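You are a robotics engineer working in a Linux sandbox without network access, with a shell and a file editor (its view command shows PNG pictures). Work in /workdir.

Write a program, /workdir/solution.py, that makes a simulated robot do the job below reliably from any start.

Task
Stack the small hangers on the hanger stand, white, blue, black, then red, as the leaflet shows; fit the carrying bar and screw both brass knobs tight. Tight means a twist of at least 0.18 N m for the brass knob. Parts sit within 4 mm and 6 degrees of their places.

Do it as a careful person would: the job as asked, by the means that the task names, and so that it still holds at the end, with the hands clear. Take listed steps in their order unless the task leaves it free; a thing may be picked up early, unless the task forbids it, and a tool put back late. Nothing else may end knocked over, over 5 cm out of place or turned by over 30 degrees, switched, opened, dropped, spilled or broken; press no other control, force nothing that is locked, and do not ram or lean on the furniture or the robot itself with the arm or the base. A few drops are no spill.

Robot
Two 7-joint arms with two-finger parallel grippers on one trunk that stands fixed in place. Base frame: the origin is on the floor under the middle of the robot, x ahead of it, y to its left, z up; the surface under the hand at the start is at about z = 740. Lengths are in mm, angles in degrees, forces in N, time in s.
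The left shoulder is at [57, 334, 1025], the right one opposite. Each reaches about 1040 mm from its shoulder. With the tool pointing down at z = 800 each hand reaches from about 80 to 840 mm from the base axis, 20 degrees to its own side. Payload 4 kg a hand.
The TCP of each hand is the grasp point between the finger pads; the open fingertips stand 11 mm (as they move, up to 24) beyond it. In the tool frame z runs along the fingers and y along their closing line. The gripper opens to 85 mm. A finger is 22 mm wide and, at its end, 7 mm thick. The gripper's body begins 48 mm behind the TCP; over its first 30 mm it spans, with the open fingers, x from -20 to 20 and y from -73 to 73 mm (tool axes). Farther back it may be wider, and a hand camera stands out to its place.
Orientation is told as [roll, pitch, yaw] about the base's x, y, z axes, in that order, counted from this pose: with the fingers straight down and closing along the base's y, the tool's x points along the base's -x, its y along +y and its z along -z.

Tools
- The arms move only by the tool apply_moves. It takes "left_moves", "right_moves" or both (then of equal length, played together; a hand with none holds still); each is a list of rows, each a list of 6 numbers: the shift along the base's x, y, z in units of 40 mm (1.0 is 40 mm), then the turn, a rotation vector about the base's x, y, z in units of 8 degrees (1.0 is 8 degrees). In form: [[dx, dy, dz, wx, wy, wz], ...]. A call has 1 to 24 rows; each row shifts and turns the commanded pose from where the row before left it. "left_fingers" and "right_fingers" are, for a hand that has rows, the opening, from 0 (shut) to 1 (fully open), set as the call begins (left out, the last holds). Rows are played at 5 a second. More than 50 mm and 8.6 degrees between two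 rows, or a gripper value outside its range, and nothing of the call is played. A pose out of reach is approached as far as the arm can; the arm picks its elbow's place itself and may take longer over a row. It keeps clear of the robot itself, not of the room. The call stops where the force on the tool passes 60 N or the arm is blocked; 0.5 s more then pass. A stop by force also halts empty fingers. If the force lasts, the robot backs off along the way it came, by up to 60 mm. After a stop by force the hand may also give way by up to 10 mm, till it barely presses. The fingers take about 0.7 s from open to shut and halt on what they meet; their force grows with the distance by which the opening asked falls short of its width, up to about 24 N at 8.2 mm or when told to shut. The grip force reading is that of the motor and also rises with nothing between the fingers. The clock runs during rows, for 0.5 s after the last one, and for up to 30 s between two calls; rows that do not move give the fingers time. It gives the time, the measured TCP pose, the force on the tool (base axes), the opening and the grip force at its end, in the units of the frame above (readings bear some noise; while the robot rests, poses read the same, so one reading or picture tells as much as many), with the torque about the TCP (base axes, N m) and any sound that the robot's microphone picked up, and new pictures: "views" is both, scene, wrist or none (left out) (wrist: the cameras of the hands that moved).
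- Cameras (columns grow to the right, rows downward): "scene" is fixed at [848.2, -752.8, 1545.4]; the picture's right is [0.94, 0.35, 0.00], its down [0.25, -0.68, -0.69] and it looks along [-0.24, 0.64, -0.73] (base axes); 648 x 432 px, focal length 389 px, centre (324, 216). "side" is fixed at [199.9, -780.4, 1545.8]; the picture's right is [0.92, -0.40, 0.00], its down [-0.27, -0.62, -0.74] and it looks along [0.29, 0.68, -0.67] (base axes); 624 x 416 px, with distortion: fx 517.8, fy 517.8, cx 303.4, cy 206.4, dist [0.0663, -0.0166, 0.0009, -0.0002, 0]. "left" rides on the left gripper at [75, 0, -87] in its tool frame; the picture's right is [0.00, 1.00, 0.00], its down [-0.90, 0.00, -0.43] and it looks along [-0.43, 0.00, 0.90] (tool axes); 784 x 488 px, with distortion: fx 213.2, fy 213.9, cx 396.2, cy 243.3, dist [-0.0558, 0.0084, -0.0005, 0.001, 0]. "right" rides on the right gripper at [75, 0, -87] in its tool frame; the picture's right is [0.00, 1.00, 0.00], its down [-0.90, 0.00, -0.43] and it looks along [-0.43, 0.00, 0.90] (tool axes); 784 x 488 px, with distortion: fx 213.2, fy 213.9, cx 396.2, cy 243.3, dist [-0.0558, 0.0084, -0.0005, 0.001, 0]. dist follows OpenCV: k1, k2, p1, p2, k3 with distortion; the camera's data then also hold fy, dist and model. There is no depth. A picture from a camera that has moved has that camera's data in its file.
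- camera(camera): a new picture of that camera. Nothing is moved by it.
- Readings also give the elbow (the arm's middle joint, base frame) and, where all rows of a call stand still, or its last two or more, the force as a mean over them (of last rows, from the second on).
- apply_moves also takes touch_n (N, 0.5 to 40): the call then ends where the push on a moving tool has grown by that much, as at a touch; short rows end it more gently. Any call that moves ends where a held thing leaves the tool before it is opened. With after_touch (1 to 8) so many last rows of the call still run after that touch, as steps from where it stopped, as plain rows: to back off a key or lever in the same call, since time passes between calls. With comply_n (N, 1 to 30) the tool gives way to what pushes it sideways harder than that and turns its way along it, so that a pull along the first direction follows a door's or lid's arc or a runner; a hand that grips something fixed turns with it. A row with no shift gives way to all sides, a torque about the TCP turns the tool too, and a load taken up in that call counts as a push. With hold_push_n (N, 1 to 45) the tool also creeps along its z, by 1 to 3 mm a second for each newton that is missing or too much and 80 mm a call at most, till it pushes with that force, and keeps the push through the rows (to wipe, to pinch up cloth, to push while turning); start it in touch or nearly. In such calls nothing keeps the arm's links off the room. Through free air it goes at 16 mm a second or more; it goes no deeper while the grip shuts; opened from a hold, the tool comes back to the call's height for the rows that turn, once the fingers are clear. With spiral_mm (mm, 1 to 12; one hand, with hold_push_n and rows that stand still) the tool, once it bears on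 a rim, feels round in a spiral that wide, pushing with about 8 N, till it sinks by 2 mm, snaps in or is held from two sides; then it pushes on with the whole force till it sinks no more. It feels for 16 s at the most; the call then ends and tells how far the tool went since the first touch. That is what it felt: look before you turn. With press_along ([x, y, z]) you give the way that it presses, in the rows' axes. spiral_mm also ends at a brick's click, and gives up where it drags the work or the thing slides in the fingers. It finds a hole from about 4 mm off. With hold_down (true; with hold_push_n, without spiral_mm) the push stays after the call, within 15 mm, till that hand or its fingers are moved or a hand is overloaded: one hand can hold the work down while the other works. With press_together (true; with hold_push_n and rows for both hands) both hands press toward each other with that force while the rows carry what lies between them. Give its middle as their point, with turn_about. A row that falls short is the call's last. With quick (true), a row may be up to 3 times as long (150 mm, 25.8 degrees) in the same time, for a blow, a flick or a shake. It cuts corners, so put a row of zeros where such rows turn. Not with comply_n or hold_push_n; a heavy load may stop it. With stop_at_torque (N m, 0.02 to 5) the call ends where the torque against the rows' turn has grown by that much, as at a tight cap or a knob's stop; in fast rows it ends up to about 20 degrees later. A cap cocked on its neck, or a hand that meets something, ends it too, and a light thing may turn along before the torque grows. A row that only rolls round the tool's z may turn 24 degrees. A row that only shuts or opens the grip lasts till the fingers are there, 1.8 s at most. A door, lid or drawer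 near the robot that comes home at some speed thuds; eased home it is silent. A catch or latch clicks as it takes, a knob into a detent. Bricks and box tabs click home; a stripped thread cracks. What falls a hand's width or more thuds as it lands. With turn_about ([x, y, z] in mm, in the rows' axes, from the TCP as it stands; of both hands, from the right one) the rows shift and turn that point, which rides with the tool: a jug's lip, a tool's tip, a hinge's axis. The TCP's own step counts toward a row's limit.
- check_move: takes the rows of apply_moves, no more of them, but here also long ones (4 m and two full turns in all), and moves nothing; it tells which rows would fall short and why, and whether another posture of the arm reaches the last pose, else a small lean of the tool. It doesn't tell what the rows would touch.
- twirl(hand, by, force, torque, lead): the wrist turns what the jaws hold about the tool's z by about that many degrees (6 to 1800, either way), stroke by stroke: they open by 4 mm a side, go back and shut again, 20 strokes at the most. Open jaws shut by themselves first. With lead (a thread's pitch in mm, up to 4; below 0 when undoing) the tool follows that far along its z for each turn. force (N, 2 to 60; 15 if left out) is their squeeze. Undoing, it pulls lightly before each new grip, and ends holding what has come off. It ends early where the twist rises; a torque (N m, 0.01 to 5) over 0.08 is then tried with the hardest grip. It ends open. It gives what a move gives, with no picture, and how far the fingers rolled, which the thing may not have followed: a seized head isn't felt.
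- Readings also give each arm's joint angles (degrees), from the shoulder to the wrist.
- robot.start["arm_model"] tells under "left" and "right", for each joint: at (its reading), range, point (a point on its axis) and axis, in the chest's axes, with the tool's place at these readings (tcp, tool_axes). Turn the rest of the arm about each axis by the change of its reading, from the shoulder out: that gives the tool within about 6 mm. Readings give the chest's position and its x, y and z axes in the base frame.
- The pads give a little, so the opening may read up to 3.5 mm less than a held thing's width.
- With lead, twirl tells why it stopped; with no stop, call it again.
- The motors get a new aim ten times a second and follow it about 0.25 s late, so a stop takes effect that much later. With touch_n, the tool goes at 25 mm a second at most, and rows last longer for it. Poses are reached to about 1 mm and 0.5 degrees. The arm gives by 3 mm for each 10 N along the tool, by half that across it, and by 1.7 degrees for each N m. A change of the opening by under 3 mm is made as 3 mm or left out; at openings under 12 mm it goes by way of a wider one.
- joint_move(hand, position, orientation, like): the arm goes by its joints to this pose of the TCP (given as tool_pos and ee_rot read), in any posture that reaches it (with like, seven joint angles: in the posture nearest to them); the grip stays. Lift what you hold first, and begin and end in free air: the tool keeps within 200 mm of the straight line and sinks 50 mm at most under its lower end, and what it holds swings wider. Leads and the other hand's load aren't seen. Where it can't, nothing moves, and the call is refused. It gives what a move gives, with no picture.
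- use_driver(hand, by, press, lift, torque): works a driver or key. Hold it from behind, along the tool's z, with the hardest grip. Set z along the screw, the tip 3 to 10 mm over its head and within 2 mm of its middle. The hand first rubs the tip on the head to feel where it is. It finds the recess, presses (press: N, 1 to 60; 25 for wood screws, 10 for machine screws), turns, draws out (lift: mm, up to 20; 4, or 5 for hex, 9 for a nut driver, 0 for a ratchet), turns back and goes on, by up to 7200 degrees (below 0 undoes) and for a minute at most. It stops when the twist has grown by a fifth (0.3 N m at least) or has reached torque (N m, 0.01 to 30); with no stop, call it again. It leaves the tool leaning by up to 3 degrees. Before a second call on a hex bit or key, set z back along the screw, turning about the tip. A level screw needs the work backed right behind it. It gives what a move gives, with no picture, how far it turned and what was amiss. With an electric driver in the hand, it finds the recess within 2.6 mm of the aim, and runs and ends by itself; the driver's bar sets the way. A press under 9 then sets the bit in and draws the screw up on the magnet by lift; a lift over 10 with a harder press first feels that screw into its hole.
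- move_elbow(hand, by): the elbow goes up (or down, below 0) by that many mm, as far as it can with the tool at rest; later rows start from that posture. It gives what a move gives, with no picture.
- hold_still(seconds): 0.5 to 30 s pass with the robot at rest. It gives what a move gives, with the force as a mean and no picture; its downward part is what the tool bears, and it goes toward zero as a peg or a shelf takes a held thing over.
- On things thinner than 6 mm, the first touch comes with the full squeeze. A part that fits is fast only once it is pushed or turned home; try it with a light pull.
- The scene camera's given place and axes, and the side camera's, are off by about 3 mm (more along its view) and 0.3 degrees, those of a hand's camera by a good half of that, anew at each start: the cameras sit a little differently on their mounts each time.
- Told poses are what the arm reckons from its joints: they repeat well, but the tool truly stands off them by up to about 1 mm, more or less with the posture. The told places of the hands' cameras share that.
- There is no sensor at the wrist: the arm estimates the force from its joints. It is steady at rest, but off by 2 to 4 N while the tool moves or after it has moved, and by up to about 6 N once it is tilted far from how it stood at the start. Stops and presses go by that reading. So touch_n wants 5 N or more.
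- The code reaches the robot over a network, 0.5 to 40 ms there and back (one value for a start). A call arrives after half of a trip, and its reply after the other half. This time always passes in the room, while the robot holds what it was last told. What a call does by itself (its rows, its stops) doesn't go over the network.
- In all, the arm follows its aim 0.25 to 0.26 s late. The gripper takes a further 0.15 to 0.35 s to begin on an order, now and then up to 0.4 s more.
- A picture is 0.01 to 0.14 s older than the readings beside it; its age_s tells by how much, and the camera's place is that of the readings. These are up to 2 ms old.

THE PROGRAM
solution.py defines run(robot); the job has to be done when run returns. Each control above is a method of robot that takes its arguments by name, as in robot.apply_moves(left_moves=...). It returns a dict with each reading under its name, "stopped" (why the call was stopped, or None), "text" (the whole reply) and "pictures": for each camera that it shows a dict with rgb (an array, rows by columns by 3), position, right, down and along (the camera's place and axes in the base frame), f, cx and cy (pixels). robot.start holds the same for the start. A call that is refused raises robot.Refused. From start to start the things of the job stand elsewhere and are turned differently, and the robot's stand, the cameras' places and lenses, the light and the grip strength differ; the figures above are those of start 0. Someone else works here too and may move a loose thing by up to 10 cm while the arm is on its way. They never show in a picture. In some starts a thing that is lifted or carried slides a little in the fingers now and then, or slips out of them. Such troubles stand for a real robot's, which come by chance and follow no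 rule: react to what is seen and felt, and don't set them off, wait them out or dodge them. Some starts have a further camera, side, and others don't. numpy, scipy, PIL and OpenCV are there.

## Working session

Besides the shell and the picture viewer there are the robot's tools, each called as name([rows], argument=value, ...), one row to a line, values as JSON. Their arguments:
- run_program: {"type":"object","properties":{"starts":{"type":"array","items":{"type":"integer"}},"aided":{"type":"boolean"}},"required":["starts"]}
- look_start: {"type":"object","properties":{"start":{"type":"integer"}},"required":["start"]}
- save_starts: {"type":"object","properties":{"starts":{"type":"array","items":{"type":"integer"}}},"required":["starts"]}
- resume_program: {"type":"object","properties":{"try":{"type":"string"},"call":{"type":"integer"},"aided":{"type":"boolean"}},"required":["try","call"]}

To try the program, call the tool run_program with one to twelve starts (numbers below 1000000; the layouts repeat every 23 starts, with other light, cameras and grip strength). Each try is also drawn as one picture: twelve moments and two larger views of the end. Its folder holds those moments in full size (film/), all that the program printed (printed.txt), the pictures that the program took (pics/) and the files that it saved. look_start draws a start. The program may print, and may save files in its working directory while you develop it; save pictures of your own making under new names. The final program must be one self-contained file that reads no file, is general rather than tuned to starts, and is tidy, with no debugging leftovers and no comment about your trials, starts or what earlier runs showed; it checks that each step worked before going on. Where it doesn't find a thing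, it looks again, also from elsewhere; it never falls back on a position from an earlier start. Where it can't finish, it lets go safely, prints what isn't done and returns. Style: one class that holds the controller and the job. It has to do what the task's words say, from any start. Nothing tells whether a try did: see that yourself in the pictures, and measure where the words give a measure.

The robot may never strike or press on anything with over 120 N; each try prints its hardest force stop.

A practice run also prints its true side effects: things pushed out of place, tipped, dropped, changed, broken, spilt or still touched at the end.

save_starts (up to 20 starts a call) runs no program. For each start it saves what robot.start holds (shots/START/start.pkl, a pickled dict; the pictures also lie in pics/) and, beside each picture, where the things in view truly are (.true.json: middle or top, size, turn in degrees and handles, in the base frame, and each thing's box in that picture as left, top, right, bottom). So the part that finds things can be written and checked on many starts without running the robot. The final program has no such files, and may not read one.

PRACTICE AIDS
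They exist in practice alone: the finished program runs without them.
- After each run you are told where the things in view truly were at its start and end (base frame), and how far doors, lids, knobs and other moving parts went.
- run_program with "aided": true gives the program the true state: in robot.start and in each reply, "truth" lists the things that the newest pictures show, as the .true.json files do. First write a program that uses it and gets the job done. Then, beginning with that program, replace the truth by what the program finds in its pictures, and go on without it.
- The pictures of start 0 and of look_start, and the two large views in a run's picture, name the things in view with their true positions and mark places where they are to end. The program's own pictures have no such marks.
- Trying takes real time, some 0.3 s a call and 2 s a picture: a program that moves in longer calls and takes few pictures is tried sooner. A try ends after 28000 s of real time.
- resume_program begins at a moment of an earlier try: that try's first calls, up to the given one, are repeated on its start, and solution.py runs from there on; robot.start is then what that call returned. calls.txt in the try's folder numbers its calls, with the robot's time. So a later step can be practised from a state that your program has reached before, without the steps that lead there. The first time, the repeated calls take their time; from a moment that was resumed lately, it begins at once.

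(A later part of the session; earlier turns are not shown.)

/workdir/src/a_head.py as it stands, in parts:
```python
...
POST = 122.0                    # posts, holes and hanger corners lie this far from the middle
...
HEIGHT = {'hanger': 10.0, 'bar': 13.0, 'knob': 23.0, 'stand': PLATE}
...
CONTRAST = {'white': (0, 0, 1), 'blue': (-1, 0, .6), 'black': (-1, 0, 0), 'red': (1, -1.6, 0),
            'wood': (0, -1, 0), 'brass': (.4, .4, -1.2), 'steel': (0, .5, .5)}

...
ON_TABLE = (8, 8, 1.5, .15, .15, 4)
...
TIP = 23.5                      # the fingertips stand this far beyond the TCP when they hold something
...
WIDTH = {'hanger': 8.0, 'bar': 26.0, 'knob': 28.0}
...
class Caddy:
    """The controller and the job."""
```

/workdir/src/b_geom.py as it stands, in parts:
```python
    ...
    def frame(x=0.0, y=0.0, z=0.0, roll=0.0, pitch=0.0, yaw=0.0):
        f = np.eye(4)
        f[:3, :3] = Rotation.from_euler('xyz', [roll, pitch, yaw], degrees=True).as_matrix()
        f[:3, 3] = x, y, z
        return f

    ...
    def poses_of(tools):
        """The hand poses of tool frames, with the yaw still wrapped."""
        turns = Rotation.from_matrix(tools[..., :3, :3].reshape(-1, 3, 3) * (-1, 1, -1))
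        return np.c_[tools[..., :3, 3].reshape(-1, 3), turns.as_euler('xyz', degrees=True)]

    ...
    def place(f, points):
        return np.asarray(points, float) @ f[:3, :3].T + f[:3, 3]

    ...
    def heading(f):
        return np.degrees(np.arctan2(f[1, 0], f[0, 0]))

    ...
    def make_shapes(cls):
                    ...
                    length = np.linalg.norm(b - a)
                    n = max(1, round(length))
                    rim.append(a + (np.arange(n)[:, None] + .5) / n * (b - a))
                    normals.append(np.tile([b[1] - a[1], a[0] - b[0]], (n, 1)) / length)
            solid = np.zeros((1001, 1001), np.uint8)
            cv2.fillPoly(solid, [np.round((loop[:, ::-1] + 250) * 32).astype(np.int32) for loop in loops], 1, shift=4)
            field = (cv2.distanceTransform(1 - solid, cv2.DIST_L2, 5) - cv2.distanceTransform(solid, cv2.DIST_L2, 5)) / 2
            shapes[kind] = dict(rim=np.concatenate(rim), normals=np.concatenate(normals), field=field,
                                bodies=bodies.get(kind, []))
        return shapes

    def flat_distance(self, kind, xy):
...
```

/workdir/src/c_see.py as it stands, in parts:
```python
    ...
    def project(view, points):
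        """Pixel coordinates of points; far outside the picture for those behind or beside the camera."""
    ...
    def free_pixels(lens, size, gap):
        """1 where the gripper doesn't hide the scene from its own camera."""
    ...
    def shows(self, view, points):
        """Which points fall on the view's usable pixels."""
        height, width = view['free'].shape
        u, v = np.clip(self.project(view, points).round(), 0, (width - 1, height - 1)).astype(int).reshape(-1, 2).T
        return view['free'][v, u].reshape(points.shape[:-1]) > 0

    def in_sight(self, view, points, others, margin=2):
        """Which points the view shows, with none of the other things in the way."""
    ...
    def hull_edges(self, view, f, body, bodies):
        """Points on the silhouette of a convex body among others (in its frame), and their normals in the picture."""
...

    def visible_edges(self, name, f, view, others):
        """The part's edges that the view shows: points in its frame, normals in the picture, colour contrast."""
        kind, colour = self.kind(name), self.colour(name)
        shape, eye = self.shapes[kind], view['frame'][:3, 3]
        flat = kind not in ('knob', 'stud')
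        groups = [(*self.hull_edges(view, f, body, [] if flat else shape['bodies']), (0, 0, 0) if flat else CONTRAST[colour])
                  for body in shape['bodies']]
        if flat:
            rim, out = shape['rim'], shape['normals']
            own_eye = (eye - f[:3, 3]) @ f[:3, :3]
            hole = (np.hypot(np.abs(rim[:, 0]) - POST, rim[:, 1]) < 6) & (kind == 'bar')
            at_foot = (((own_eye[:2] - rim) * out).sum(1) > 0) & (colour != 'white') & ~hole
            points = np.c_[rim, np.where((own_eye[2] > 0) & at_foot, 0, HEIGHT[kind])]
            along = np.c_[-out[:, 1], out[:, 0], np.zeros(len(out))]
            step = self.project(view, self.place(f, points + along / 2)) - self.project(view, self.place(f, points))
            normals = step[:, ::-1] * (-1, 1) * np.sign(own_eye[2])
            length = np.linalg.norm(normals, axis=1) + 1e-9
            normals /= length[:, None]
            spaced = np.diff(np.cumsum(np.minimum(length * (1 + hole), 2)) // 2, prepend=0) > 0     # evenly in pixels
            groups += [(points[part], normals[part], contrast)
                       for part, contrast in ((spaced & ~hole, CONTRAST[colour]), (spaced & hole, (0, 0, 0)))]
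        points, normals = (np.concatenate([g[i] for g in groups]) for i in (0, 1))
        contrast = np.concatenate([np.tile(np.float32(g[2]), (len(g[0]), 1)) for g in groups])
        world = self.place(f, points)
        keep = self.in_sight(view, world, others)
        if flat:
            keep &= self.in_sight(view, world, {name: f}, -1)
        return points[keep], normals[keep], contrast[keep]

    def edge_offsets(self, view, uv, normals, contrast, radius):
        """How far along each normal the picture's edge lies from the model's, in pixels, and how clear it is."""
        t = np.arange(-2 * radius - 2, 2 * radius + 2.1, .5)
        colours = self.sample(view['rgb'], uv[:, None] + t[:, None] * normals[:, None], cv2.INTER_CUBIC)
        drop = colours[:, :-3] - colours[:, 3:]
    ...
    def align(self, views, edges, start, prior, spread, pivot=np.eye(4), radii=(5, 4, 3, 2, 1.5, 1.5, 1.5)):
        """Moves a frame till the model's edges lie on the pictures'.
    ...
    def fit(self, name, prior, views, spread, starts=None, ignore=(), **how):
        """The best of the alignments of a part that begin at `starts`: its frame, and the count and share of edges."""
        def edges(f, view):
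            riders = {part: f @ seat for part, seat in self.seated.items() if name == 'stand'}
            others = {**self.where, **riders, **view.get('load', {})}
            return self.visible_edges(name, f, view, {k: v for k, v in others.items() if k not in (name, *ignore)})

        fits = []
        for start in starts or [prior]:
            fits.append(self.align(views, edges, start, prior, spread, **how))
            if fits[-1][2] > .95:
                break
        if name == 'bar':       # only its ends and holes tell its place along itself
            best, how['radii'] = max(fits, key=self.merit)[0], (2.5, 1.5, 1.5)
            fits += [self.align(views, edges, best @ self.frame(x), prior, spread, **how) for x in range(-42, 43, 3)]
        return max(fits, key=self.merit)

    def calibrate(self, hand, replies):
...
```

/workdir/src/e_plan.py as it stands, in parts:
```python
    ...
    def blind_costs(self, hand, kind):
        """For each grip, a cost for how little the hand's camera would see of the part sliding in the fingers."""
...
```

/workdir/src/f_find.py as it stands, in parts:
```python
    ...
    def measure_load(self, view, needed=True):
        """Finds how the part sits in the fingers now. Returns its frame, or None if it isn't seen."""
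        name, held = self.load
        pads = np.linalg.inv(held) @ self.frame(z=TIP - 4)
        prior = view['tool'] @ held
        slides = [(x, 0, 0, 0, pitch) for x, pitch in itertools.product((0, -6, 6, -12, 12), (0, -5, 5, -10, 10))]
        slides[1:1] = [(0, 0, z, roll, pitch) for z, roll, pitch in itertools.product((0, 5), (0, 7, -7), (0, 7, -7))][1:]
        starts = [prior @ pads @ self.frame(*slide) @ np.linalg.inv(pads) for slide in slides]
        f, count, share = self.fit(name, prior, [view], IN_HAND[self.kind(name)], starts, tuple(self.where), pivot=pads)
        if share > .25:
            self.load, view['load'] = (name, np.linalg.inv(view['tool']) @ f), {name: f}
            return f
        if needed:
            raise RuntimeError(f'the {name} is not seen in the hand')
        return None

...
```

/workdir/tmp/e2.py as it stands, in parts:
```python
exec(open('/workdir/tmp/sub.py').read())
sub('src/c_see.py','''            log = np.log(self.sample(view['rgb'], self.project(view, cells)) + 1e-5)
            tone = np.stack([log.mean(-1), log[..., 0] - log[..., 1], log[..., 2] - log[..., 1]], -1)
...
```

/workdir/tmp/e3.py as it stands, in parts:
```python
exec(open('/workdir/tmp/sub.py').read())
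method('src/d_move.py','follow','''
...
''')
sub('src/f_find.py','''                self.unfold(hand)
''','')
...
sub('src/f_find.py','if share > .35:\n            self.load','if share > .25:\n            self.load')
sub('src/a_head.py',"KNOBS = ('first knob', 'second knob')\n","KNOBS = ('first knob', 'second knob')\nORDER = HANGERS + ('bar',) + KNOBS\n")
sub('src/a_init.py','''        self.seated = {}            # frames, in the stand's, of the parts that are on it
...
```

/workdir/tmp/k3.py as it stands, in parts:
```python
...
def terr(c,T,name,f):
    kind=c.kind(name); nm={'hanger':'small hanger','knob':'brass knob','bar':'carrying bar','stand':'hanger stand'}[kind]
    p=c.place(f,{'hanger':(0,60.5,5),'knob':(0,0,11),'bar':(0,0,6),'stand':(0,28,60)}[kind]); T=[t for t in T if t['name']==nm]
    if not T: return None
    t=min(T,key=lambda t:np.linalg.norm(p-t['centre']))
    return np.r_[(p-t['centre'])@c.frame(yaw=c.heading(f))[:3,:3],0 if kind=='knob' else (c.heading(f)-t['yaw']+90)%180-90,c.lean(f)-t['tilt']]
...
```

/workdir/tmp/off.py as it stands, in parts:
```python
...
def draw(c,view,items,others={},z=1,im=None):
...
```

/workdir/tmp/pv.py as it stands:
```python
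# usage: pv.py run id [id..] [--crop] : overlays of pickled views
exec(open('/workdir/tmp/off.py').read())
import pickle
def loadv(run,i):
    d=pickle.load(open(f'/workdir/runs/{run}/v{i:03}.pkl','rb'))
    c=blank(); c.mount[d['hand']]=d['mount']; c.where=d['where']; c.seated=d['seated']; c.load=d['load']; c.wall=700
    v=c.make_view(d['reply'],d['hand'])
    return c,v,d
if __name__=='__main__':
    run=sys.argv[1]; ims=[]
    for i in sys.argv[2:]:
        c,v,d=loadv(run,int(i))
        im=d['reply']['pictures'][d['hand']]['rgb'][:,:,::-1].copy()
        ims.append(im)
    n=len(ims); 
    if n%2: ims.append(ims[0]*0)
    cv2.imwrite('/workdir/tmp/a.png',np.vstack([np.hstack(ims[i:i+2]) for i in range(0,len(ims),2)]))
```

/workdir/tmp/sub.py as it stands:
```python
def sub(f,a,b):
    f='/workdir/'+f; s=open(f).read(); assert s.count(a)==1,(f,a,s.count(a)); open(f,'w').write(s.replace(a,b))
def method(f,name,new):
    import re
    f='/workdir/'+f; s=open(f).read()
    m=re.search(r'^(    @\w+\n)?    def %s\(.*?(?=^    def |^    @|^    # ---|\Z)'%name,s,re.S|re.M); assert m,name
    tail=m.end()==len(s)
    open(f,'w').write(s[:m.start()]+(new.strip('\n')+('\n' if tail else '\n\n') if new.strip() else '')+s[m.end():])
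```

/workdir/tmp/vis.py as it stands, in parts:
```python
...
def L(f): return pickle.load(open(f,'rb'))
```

```bash
cd /workdir; cat > tmp/x.py <<'E'
exec(open('/workdir/tmp/sub.py').read())
sub('src/f_find.py',"""        pads = np.linalg.inv(held) @ self.frame(z=TIP - 4)
        prior = view['tool'] @ held
        slides = [(x, 0, 0, 0, pitch) for x, pitch in itertools.product((0, -6, 6, -12, 12), (0, -5, 5, -10, 10))]
        slides[1:1] = [(0, 0, z, roll, pitch) for z, roll, pitch in itertools.product((0, 5), (0, 7, -7), (0, 7, -7))][1:]
""","""        tips = np.linalg.inv(held) @ self.frame(z=TIP - 4)
        pads = self.frame(*tips[:3, 3], yaw=self.heading(tips @ self.frame(yaw=90)) - 90)
        prior = view['tool'] @ held
        slides = [(0, 0, z, roll, pitch) for z, roll, pitch in itertools.product((0, -5), (0, 7, -7), (0, 7, -7))]
        slides += [(x, 0, 0, 0, pitch) for x, pitch in itertools.product((-6, 6, -12, 12), (0, -5, 5))]
""")
E
python3 tmp/x.py; sed -i 's/f=c.measure_load(v,False); load=c.load; e=terr(c,d\[.reply.\]\[.truth.\],\(m\[1\]\|load\[0\]\),f)/f=c.measure_load(v,False); load=c.load; e=terr(c,d["reply"]["truth"],\1,v["tool"]@load[1])/' tmp/k3.py tmp/k7.py
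python3 tmp/k7.py "R='025_start4 025_start14 025_start17 025_start11 025_start12 025_start6 021_start7 025_start16 025_start18 025_start19'.split(); go('bar','bar',seqs('bar',R,8),True)" | cut -c1-400 &
python3 tmp/k7.py "R='025_start4 025_start14 025_start1 025_start13 021_start5'.split(); go('hanger','h',seqs('hanger',R,4),True)" > tmp/o1.txt; wait; cut -c1-200 tmp/o1.txt
```

```text
025_start4 40:0.1,-0.9,-0.8,0.5
025_start4 47:-1.2,-0.7,-1.3,0.6 48:-0.4,-0.2,-1.9,1.0 49:-42.3,-0.9,-0.2,-0.7 50:-35.9,-0.6,-3.2,-3.9 51:-0.4,-0.0,-2.8,-2.6 52:-42.8,-1.0,-1.9,-2.7 53:-35.5,-0.2,-4.8,-3.3 54:-34.9,-0.0,-2.3,-3.5
025_start14 34:-0.6,-0.4,-0.7,0.3 35:-0.1,-1.0,2.7,-3.0 36:0.3,-1.0,1.3,-3.3 37:0.3,-1.1,-0.1,-3.0 38:0.7,-0.5,2.0,-3.2 39:-0.4,-0.5,2.0,-3.1 40:0.1,-0.8,0.3,-2.6 41:0.4,-0.3,0.5,-3.6
025_start14 60:-1.9,0.4,-0.5,0.4 61:-1.3,0.1,-0.2,0.3 62:4.7,-0.6,-1.5,0.7 63:24.6,-0.0,-1.5,0.2
025_start17 36:8.0,0.2,0.6,-1.6 37:4.1,1.5,9.6,-27.5 38:30.2,0.8,4.1,-15.0
025_start17 45:0.4,0.4,-0.3,0.2 46:0.1,-0.2,-1.0,0.7 47:-0.2,-0.3,-0.8,-0.7 48:-0.1,-0.5,-0.7,0.2
025_start11 35:-0.3,0.0,-0.1,0.3 36:-0.8,-0.1,-0.6,0.3 37:0.3,-0.0,-0.9,0.4 38:0.7,-0.1,-1.4,0.3
025_start12 42:0.3,-0.7,-0.5,0.3 43:-0.1,-0.5,0.3,0.1 44:0.3,-1.4,-0.6,0.7 45:0.1,-0.8,-1.3,0.5
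025_start6 34:-0.4,0.3,-1.1,0.5 35:-0.4,-0.2,-0.5,0.5 36:0.2,0.2,-0.7,0.5 37:-0.5,0.1,0.1,0.1
021_start7 44:-10.8,-0.7,1.1,-1.7
021_start7 50:1.4,-0.2,-0.2,0.2 51:1.6,-0.4,1.9,-0.9 52:0.9,0.2,1.5,-0.7 53:1.3,0.5,2.3,-1.1 54:1.9,-0.3,0.4,0.6 55:1.2,0.0,0.9,-0.2 56:1.2,0.3,1.9,-1.0 57:1.5,-0.9,1.5,-0.7
021_start7 78:-0.5,-0.1,-1.0,0.2 79:0.7,0.0,-1.3,0.4 80:0.1,0.2,-1.5,-0.8 81:0.1,0.4,-0.2,-0.3 82:0.0,0.6,-1.3,0.5
025_start16 34:-1.1,0.3,-0.9,0.7 35:-0.0,-0.2,-1.2,0.5 36:0.2,0.0,-0.2,0.3 37:0.2,0.1,0.2,0.3
025_start18 40:0.7,-0.2,-0.0,0.3 41:0.7,-0.7,-0.0,0.2 42:0.6,-0.8,-0.3,0.3 43:0.7,-0.6,-0.0,0.4
025_start19 36:2.2,-0.3,-0.8,0.1 37:-0.4,0.4,-0.6,0.4 38:1.1,1.3,-0.7,0.2 39:-0.6,1.1,-1.8,1.0
bar 66 rms [11.79  0.59  1.88  0.62  4.11] mean [-1.82 -0.17 -0.17 -0.06 -1.13] max [42.79  1.53  9.64  3.54 27.45]
025_start4 10:-1.6,-0.6,0.5,0.5
025_start4 16:-1.5,-0.4,0.5,0.6 17:-1.2,-0.5,0.6,-0.0 18:-1.8,-1.1,0.5,0.4 19:-1.1,-1.0,0.2,0.5
025_start4 22:0.4,-0.9,0.9,0.5 23:0.6,-0.2,0.1,-1.2 24:-0.1,-0.5,0.8,-0.7 25:1.0,-0.9,0.2,-0.7
025_start4 28:-0.1,-1.2,0.8,0.6 29:-1.9,0.1,-0.1,-0.8 30:-1.3,-1.2,0.7,-0.5 31:-1.8,-0.4,0.0,-0.6
025_start4 34:-0.7,-0.6,0.4,0.7 35:-1.5,-0.8,0.2,-0.8 36:-0.9,-1.0,0.2,-0.8 37:-1.1,-0.1,-0.0,-0.7
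025_start14 10:0.4,-1.0,0.1,0.3 11:0.7,-1.0,0.7,-0.5 12:0.3,-1.3,-0.2,0.2 13:0.6,-1.0,0.7,0.1
025_start14 16:-0.5,-0.9,0.8,0.4 17:-1.4,-0.3,0.6,-0.4 18:-1.4,-1.0,-0.0,-0.6 19:-1.5,-1.0,0.0,0.1
025_start14 22:0.3,-0.6,0.1,0.4 23:0.3,-0.6,-0.4,-0.8 24:0.6,-0.3,-0.1,-0.7 25:0.3,-0.3,0.1,-0.4
025_start14 28:-1.0,-0.0,0.8,0.5 29:-0.6,-0.6,0.9,0.5 30:-0.6,-0.2,1.5,0.3 31:-1.1,-0.5,1.2,0.2
025_start1 10:-0.4,-0.5,0.5,0.3 11:-0.5,-0.6,0.5,-0.8 12:-0.5,-0.9,1.0,-0.6 13:0.0,-0.3,1.1,0.1
025_start1 16:-0.4,-1.4,1.2,0.5 17:-0.4,-1.2,2.0,0.2 18:-0.6,-0.7,0.6,0.4 19:-0.9,-0.6,0.7,0.2
025_start1 22:-0.6,-1.0,1.4,0.2 23:-0.7,-0.3,1.9,0.1 24:-0.6,-0.7,1.9,-0.7 25:-0.7,-0.6,1.2,0.1
025_start1 33:-1.6,0.1,0.9,0.6 34:-1.6,-0.6,1.8,-0.2 35:-1.7,-1.3,1.0,-0.1 36:-1.9,-0.7,1.1,0.2
025_start13 10:-0.2,-0.5,0.5,0.5 11:-0.6,-1.1,0.8,-0.7 12:-0.1,-0.2,0.6,-0.8 13:-0.5,-0.3,0.5,-0.6
025_start13 16:1.2,-0.5,0.6,0.5 17:1.2,-0.6,1.4,0.5 18:0.7,-1.0,0.6,0.1 19:1.2,-0.4,0.9,0.2
025_start13 22:0.9,-0.5,0.3,0.5
025_start13 28:1.7,-0.7,0.5,0.6 29:-0.1,-0.6,-0.3,-0.2 30:0.6,0.2,-0.8,-1.7 31:-0.1,0.6,-0.9,-1.5
025_start13 34:-0.3,0.0,0.9,0.7
025_start13 41:-1.1,-0.7,0.8,0.6 42:-1.5,-0.7,1.1,0.7 43:-0.7,-1.0,0.2,0.2 44:-0.4,-0.1,0.3,0.2
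021_start5 10:-1.3,-1.1,0.8,0.4 11:-0.8,-0.3,0.9,-0.6 12:-1.2,-1.2,0.3,-0.8 13:-1.6,-0.2,0.5,-0.6
021_start5 17:-0.3,-0.7,-0.3,1.2 18:0.4,0.0,-0.1,-1.4 19:0.4,-0.3,-0.7,-2.0 20:0.4,-0.3,-0.5,-2.8
021_start5 49:1.0,-1.0,0.7,0.6 50:0.6,0.0,0.6,-0.4 51:0.8,-1.0,0.5,0.2 52:1.1,-0.5,0.9,-0.5
021_start5 56:-0.9,-1.3,0.2,0.9 57:-0.4,-0.8,0.0,-0.5 58:-1.0,-0.3,0.2,0.7 59:-0.6,-0.2,0.7,-0.3
021_start5 71:-0.8,-0.6,0.8,0.5 72:-1.6,-0.5,0.8,-0.9 73:-1.3,-0.5,1.2,-0.8 74:-0.9,-0.1,0.9,-0.8
h 87 rms [0.98 0.72 0.8  0.36 0.71] mean [-0.44 -0.6   0.56 -0.1  -0.13] max [1.92 1.4  1.95 1.18 2.77]
```

```bash
cd /workdir; cat > tmp/n2.py <<'E'
import sys; B=sys.argv; sys.argv=sys.argv[:1]
exec(open('/workdir/tmp/k3.py').read())
ims=[]
for a in B[1:]:
    run,ii=a.split(':'); load=None
    for i in ii.split(','):
        c,v,d=loadv(run,int(i)); R=[]
        al=c.align; c.align=lambda *a,**k:(R.append(al(*a,**k)),R[-1])[1]
        if load: c.load=load
        if d['load']: c.measure_load(v,False); load=c.load
        else: c.fit('bar',c.where['bar'],[v],ON_TABLE)
    E=[terr(c,d['reply']['truth'],'bar',f) for f,n,s in R]
    print(a,' '.join(f"{e[0]:.0f}:{n:.0f}/{s:.2f}" for e,(f,n,s) in zip(E[-29:],R[-29:])))
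    for f in (max(R,key=c.merit)[0],max(zip(R,E),key=lambda x:x[0][1]*(abs(x[1][0])<2))[0][0]):
        raw=d['reply']['pictures'][d['hand']]['rgb'][:,:,::-1]
        raw=cv2.resize(np.uint8(255*(raw/255.)**.6),None,fx=2,fy=2,interpolation=cv2.INTER_CUBIC)
        ims.append(draw(c,v,{'bar':f},{},2,raw)[:860,670:910])
cv2.imwrite('/workdir/tmp/a.png',np.hstack(ims))
E
python3 tmp/n2.py 025_start4:47,48,49 025_start14:60,61,62,63 021_start7:44 025_start14:34,35,36
```

```text
025_start4:47,48,49 -42:98/0.46 -38:78/0.37 -35:78/0.39 -32:79/0.41 -29:84/0.45 -26:93/0.51 -23:80/0.46 -19:79/0.47 -17:75/0.46 -5:78/0.50 -11:74/0.49 -9:74/0.50 -6:68/0.48 -3:70/0.51 -0:87/0.65 -0:85/0.66 6:60/0.48 8:57/0.47 0:73/0.63 0:69/0.61 2:48/0.44 19:51/0.48 19:48/0.47 1:59/0.59 1:48/0.50 1:41/0.44 1:39/0.42 4:32/0.36 2:36/0.43
025_start14:60,61,62,63 4:95/0.61 4:95/0.60 4:95/0.60 4:97/0.62 4:97/0.62 4:98/0.62 2:89/0.56 2:89/0.56 2:91/0.58 3:92/0.58 2:92/0.58 4:98/0.61 4:104/0.65 4:102/0.63 3:103/0.64 7:103/0.60 7:101/0.58 13:95/0.53 14:96/0.51 16:91/0.49 13:87/0.46 25:113/0.53 26:94/0.45 14:79/0.40 23:85/0.45 14:68/0.37 17:68/0.38 16:67/0.39 11:59/0.35
021_start7:44 -21:123/0.74 -21:126/0.75 -18:124/0.74 -20:129/0.77 -19:130/0.77 -17:132/0.78 -16:134/0.79 -15:138/0.81 -31:120/0.70 -28:127/0.70 -25:129/0.70 -21:130/0.68 -20:135/0.69 -16:131/0.68 -13:134/0.70 -11:153/0.71 -7:130/0.62 -4:131/0.66 -1:142/0.74 1:128/0.70 4:117/0.68 7:110/0.67 10:101/0.64 13:96/0.62 16:90/0.61 19:82/0.58 21:77/0.56 24:73/0.55 28:73/0.57
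025_start14:34,35,36 -1:92/0.59 -2:92/0.59 -2:97/0.61 -5:106/0.67 -5:110/0.69 -5:109/0.68 -5:111/0.70 -5:115/0.72 -5:114/0.72 -6:116/0.72 -6:118/0.73 -6:116/0.72 -6:119/0.74 -1:115/0.71 0:124/0.73 1:122/0.69 6:115/0.64 9:119/0.64 4:104/0.55 9:108/0.58 8:98/0.52 21:108/0.53 21:104/0.52 9:89/0.46 7:85/0.46 10:85/0.47 11:81/0.47 0:72/0.43 4:68/0.42
```

View /workdir/tmp/a.png

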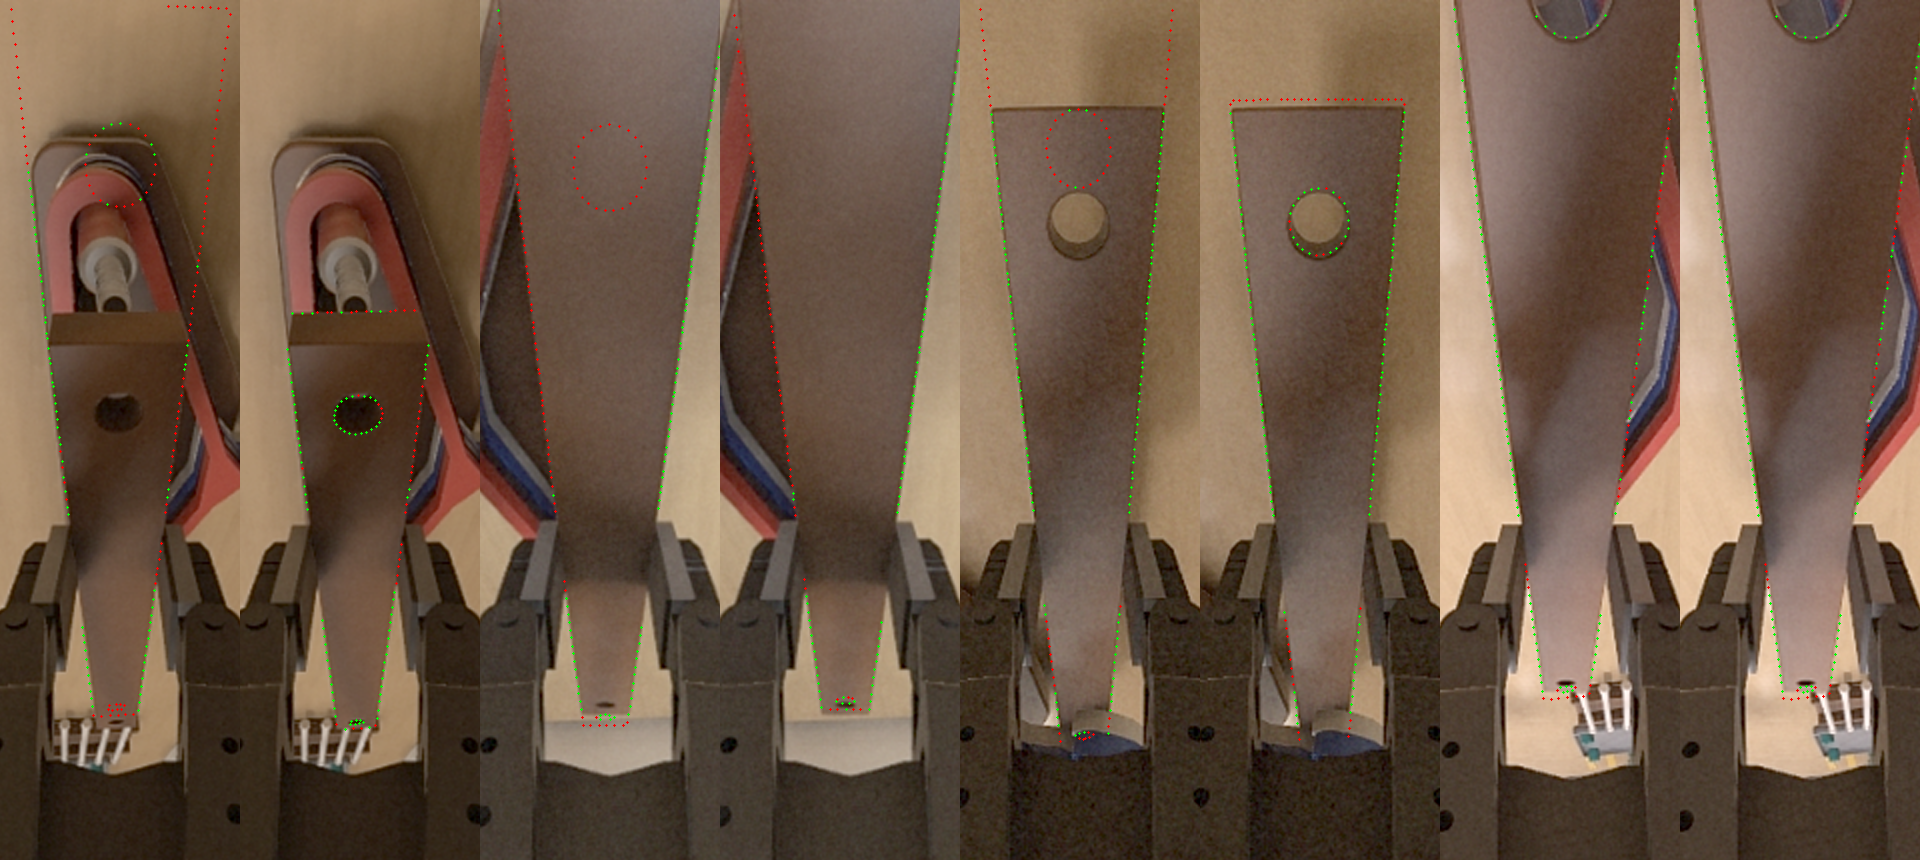

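```bash
cd /workdir; cat > tmp/x.py <<'E'
exec(open('/workdir/tmp/sub.py').read())
method('src/c_see.py','visible_edges','''
    def visible_edges(self, name, f, view, others):
        """The part's edges that the view shows: points in its frame, normals in the picture, colour contrast."""
        kind, colour = self.kind(name), self.colour(name)
        shape, eye = self.shapes[kind], (view['frame'][:3, 3] - f[:3, 3]) @ f[:3, :3]
        flat = kind not in ('knob', 'stud')
        groups = [(*self.hull_edges(view, f, body, [] if flat else shape['bodies']), ANY if flat else CONTRAST[colour])
                  for body in shape['bodies']]
        if kind == 'knob' and eye[2] < -.35 * np.linalg.norm(eye):
            groups.append((*self.hull_edges(view, f, shape['bore'], []), CONTRAST['bore']))
        if flat:
            rim, out = shape['rim'], shape['normals']
            hole = (np.hypot(np.abs(rim[:, 0]) - POST, rim[:, 1]) < 6) & (kind == 'bar')
            end = (np.abs(rim[:, 0]) > POST + 15) & (kind == 'bar')
            facing = ((eye[:2] - rim) * out).sum(1) > 0
            at_foot = facing & (colour != 'white') & ~hole & (eye[2] > 0)
            for part, z, contrast in ((~hole & ~end, np.where(at_foot, 0, HEIGHT[kind]), CONTRAST[colour]),
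                                      (hole | end, HEIGHT[kind], ANY), ((hole | end) & facing, 0, ANY)):
                points = np.c_[rim, np.broadcast_to(z, len(rim))]
                along = np.c_[-out[:, 1], out[:, 0], np.zeros(len(out))]
                step = self.project(view, self.place(f, points + along / 2)) - self.project(view, self.place(f, points))
                length = np.linalg.norm(step, axis=1) + 1e-9
                normals = step[:, ::-1] * (-1, 1) * np.sign(eye[2]) / length[:, None]
                part = part & (np.diff(np.cumsum(np.minimum(length * (1 + hole), 2)) // 2, prepend=0) > 0)  # evenly in pixels
                groups.append((points[part], normals[part], contrast))
        points, normals = (np.concatenate([g[i] for g in groups]) for i in (0, 1))
        contrast = np.concatenate([np.tile(np.float32(g[2]), (len(g[0]), 1)) for g in groups])
        world = self.place(f, points)
        keep = self.in_sight(view, world, others)
        if flat:
            keep &= self.in_sight(view, world, {name: f}, -1)
        return points[keep], normals[keep], contrast[keep]
''')
sub('src/a_head.py',"'steel': (0, .5, .5)}","'steel': (0, .5, .5), 'bore': (-1, -1, 0)}\nANY = (0, 0, 0)                 # for an edge that may have any contrast")
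sub('src/b_geom.py',"""bodies=bodies.get(kind, []))
""","""bodies=bodies.get(kind, []))
        shapes['knob']['bore'] = body(0, (4.4, 0))
""")
sub('src/c_see.py',"""        if name == 'bar':       # only its ends and holes tell its place along itself
            best, how['radii'] = max(fits, key=self.merit)[0], (2.5, 1.5, 1.5)
            fits += [self.align(views, edges, best @ self.frame(x), prior, spread, **how) for x in range(-42, 43, 3)]
        return max(fits, key=self.merit)
""","""        best = max(fits, key=self.merit)
        if name != 'bar':
            return best
        how['radii'] = (3, 2, 1.5, 1.5)         # only its ends and holes tell the bar's place along itself
        fits += [self.align(views, edges, best[0] @ self.frame(x), prior, spread, **how) for x in range(-36, 37, 3)]
        return max(fits, key=lambda r: r[1] * (1 - .5 / max(r[2], .01)) - ((np.linalg.inv(prior) @ r[0])[0, 3] / 6) ** 2)
""")
E
python3 tmp/x.py
python3 tmp/k7.py "R='025_start4 025_start14 025_start17 025_start11 025_start12'.split(); go('bar','bar',seqs('bar',R,8),True)" | cut -c1-400 &
python3 tmp/k7.py "R='025_start6 021_start7 025_start16 025_start18 025_start19 021_start0 017_start3'.split(); go('bar','bar',seqs('bar',R,6),True)" > tmp/o1.txt; wait; cut -c1-200 tmp/o1.txt
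cat > tmp/n4.py <<'E'
exec(open('/workdir/tmp/off.py').read())
import pickle
class R: pass
r=R(); r.start=L('shots/0/start.pkl'); c=Caddy(r); c.mount,lens,c.wall,c.where=pickle.load(open('tmp/room0.pkl','rb')); c.lens['left']=lens
for kind in ('bar','hanger'):
    old=c.blind_costs('left',kind); shape=c.shapes[kind]
    view=dict(lens,frame=c.mount['left']); view['free']=c.free_pixels(view,view['free'].shape,WIDTH[kind])
    top=np.c_[shape['rim'],np.full(len(shape['rim']),HEIGHT[kind])]; out={}
    for g,o in zip(c.grips[kind][0],old):
        slide=np.r_[g[:2,0]/np.linalg.norm(g[:2,0]),0]; G=np.linalg.inv(g)
        a,b=c.place(G,top-5*slide),c.place(G,top+5*slide)
        w=np.minimum(np.linalg.norm(c.project(view,a)-c.project(view,b),axis=1)/10,1)*c.shows(view,a)*c.shows(view,b)
        p=c.poses_of(g@c.frame(z=TIP))[0].round()
        if p[3]==0: out.setdefault((p[0],p[1],p[5]),[]).append((p[4],((w*(shape['normals']@slide[:2]))**2).sum(),o))
    for k,x in out.items(): print(kind,np.array(k),' '.join('p%d:%.0f(%.1f)'%t for t in sorted(x)))
E
python3 tmp/n4.py
```

```text
025_start4 40:0.2,-0.8,0.4,0.4
025_start4 47:-1.1,-0.7,-1.3,0.6 48:-0.4,-0.2,-1.8,0.9 49:-0.2,-0.6,-2.1,0.2 50:-0.8,-0.8,-1.3,-2.6 51:-0.3,-0.1,-1.7,-2.2 52:-0.4,-1.0,-1.7,-2.8 53:-0.8,-0.3,-4.1,-3.6 54:-1.1,-0.1,-2.0,-3.5
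025_start14 34:-4.0,-0.5,-0.3,0.2 35:-11.3,-0.8,2.3,-2.5 36:-9.7,-1.0,1.1,-3.3 37:-7.9,-1.1,0.8,-3.3 38:-11.0,-0.5,2.7,-3.3 39:-13.9,-0.5,2.5,-3.3 40:-11.8,-0.8,1.7,-2.9 41:-13.1,-0.4,1.1,-3.3
025_start14 60:-2.0,0.4,-0.5,0.4 61:-1.2,0.1,-0.2,0.3 62:-0.3,-0.5,-0.8,0.4 63:0.4,-0.0,-0.9,0.1
025_start17 36:14.9,0.2,0.5,-1.1 37:11.0,1.5,9.4,-27.7 38:25.1,0.9,4.7,-16.0
025_start17 45:0.3,0.4,-0.3,0.1 46:0.1,-0.3,-1.2,0.7 47:-0.2,-0.4,-1.1,-0.8 48:-0.1,-0.5,-1.0,0.3
025_start11 35:-0.2,0.0,-0.5,0.5 36:-0.4,-0.1,-0.3,0.4 37:0.2,-0.0,-0.6,0.4 38:0.6,-0.0,-1.1,0.3
025_start12 42:0.3,-0.7,-0.5,0.2 43:-0.1,-0.4,0.4,0.1 44:0.3,-1.4,-0.6,0.8 45:0.1,-0.8,-1.3,0.6
bar 36 rms [7.28 0.66 2.26 0.76 5.62] mean [-1.08 -0.33  0.01 -0.1  -2.06] max [25.08  1.54  9.44  3.47 27.65]
025_start6 34:-0.5,0.3,-1.1,0.5 35:-0.4,-0.2,-0.5,0.5 36:0.2,0.3,-0.7,0.6 37:-0.5,0.1,0.1,0.1
021_start7 44:0.0,-0.8,1.8,-2.2
021_start7 50:1.4,-0.1,-0.1,0.2 51:1.6,-0.4,1.9,-0.8 52:0.9,0.2,1.7,-0.6 53:1.3,0.5,2.5,-1.1 54:1.9,-0.3,0.6,0.4 55:1.1,0.0,1.0,-0.1
021_start7 78:-0.5,-0.1,-0.9,0.1 79:0.6,0.0,-1.5,0.4 80:-0.0,0.2,-1.8,-0.4 81:-0.0,0.3,-0.9,0.2 82:-0.0,0.5,-1.8,0.9
025_start16 34:-0.0,0.2,-1.2,0.7 35:0.8,-0.3,-2.0,0.7 36:0.1,-0.1,-0.7,0.4 37:0.2,0.0,-0.2,0.4
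025_start18 40:0.7,-0.3,-0.0,0.5 41:0.7,-0.7,-0.1,0.5 42:0.6,-0.8,-0.3,0.4 43:0.7,-0.6,-0.1,0.4
025_start19 36:1.6,-0.3,-0.7,0.1 37:-0.3,0.4,-0.4,0.3 38:1.2,1.3,-0.6,0.2 39:1.3,1.2,-1.4,0.2
021_start0 47:-0.0,0.2,0.4,0.1 48:-0.1,0.1,-0.3,-0.3 49:0.7,-0.1,0.1,0.2 50:0.4,-0.4,0.3,0.2 51:-0.1,-0.1,0.1,0.4 52:0.3,-0.0,0.0,0.5
021_start0 75:0.6,-1.2,-0.1,0.8 76:0.4,-0.6,-0.0,-0.8 77:0.7,-0.2,0.3,0.2 78:-0.1,-0.4,0.1,0.2 79:0.9,-1.1,0.1,-0.9
017_start3 43:0.9,-0.4,-0.8,0.9 44:0.1,-0.1,-1.0,-0.9 45:0.8,0.0,-1.3,0.1 46:-0.0,-0.7,-0.8,-1.3 47:0.9,0.3,-0.2,0.6 48:0.6,0.0,-1.7,-0.0
017_start3 63:1.1,0.0,-0.6,0.2 64:1.2,0.3,-0.5,0.8 65:1.3,0.3,-0.9,-0.8 66:1.5,0.7,-0.7,-0.6 67:0.5,0.4,-0.5,-0.5
bar 50 rms [0.82 0.49 0.99 0.37 0.63] mean [ 0.54 -0.05 -0.31 -0.05  0.04] max [1.94 1.32 2.49 0.83 2.17]
bar [0. 0. 0.] p-28:2(0.0) p-20:3(0.0) p-10:0(1.8) p0:4(1.6) p10:12(1.2) p20:38(0.0) p28:38(0.0)
bar [25.  0.  0.] p-28:3(0.0) p-20:5(0.0) p-10:4(1.2) p0:0(2.0) p10:0(2.0) p20:10(1.2) p28:38(0.0)
bar [-25.   0.   0.] p-28:14(0.0) p-20:15(0.0) p-10:15(0.0) p0:38(0.0) p10:38(0.0) p20:38(0.0) p28:38(0.0)
bar [50.  0.  0.] p-28:4(0.0) p-20:7(0.0) p-10:14(0.0) p0:5(1.2) p10:0(1.8) p20:0(2.0) p28:12(1.2)
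bar [-50.   0.   0.] p-28:39(0.0) p-20:40(0.0) p-10:38(0.0) p0:38(0.0) p10:38(0.0) p20:38(0.0) p28:38(0.0)
hanger [  0. -13.   0.] p-28:197(0.0) p-20:197(0.0) p-10:197(0.0) p0:198(0.0) p10:216(0.0) p20:238(0.0) p28:238(0.0)
hanger [  0. -13. 180.] p-28:197(0.0) p-20:197(0.0) p-10:196(0.0) p0:197(0.0) p10:215(0.0) p20:238(0.0) p28:238(0.0)
hanger [ 25. -13.   0.] p-28:196(0.0) p-20:195(0.0) p-10:196(0.0) p0:196(0.0) p10:201(0.0) p20:213(0.0) p28:245(0.0)
hanger [ 25. -13. 180.] p-28:196(0.0) p-20:205(0.0) p-10:227(0.0) p0:230(0.0) p10:230(0.0) p20:230(0.0) p28:230(0.0)
hanger [-25. -13.   0.] p-28:195(0.0) p-20:205(0.0) p-10:225(0.0) p0:231(0.0) p10:230(0.0) p20:230(0.0) p28:230(0.0)
hanger [-25. -13. 180.] p-28:196(0.0) p-20:196(0.0) p-10:196(0.0) p0:195(0.0) p10:200(0.0) p20:213(0.0) p28:245(0.0)
hanger [ 50. -13.   0.] p-28:195(0.0) p-20:195(0.0) p-10:195(0.0) p0:195(0.0) p10:199(0.0) p20:207(0.0) p28:232(0.0)
hanger [ 50. -13. 180.] p-28:171(0.0) p-20:181(0.0) p-10:158(0.0) p0:145(0.0) p10:140(0.0) p20:140(0.0) p28:139(0.0)
hanger [-50. -13.   0.] p-28:170(0.0) p-20:180(0.0) p-10:158(0.0) p0:139(0.0) p10:133(0.0) p20:131(0.0) p28:132(0.0)
hanger [-50. -13. 180.] p-28:195(0.0) p-20:196(0.0) p-10:195(0.0) p0:195(0.0) p10:199(0.0) p20:207(0.0) p28:232(0.0)
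hanger [ 45.  49. -24.] p-28:299(0.0) p-20:303(0.0) p-10:312(0.0) p0:322(0.0) p10:347(0.0) p20:394(0.0) p28:394(0.0)
hanger [ 45.  49. 156.] p-28:87(0.0) p-20:87(0.0) p-10:87(0.0) p0:86(0.0) p10:88(0.0) p20:82(0.0) p28:82(0.0)
hanger [-45.  49.  24.] p-28:86(0.0) p-20:86(0.0) p-10:86(0.0) p0:86(0.0) p10:87(0.0) p20:82(0.0) p28:82(0.0)
hanger [ -45.   49. -156.] p-28:265(0.0) p-20:269(0.0) p-10:278(0.0) p0:289(0.0) p10:314(0.0) p20:362(0.0) p28:362(0.0)
hanger [ 65.  40. -24.] p-28:250(0.0) p-20:252(0.0) p-10:275(0.0) p0:284(0.0) p10:311(0.0) p20:356(0.0) p28:401(0.0)
hanger [ 65.  40. 156.] p-28:75(0.0) p-20:75(0.0) p-10:75(0.0) p0:71(0.0) p10:71(0.0) p20:71(0.0) p28:71(0.0)
hanger [-65.  40.  24.] p-28:74(0.0) p-20:75(0.0) p-10:74(0.0) p0:70(0.0) p10:70(0.0) p20:71(0.0) p28:71(0.0)
hanger [ -65.   40. -156.] p-28:220(0.0) p-20:220(0.0) p-10:241(0.0) p0:252(0.0) p10:278(0.0) p20:322(0.0) p28:369(0.0)
```

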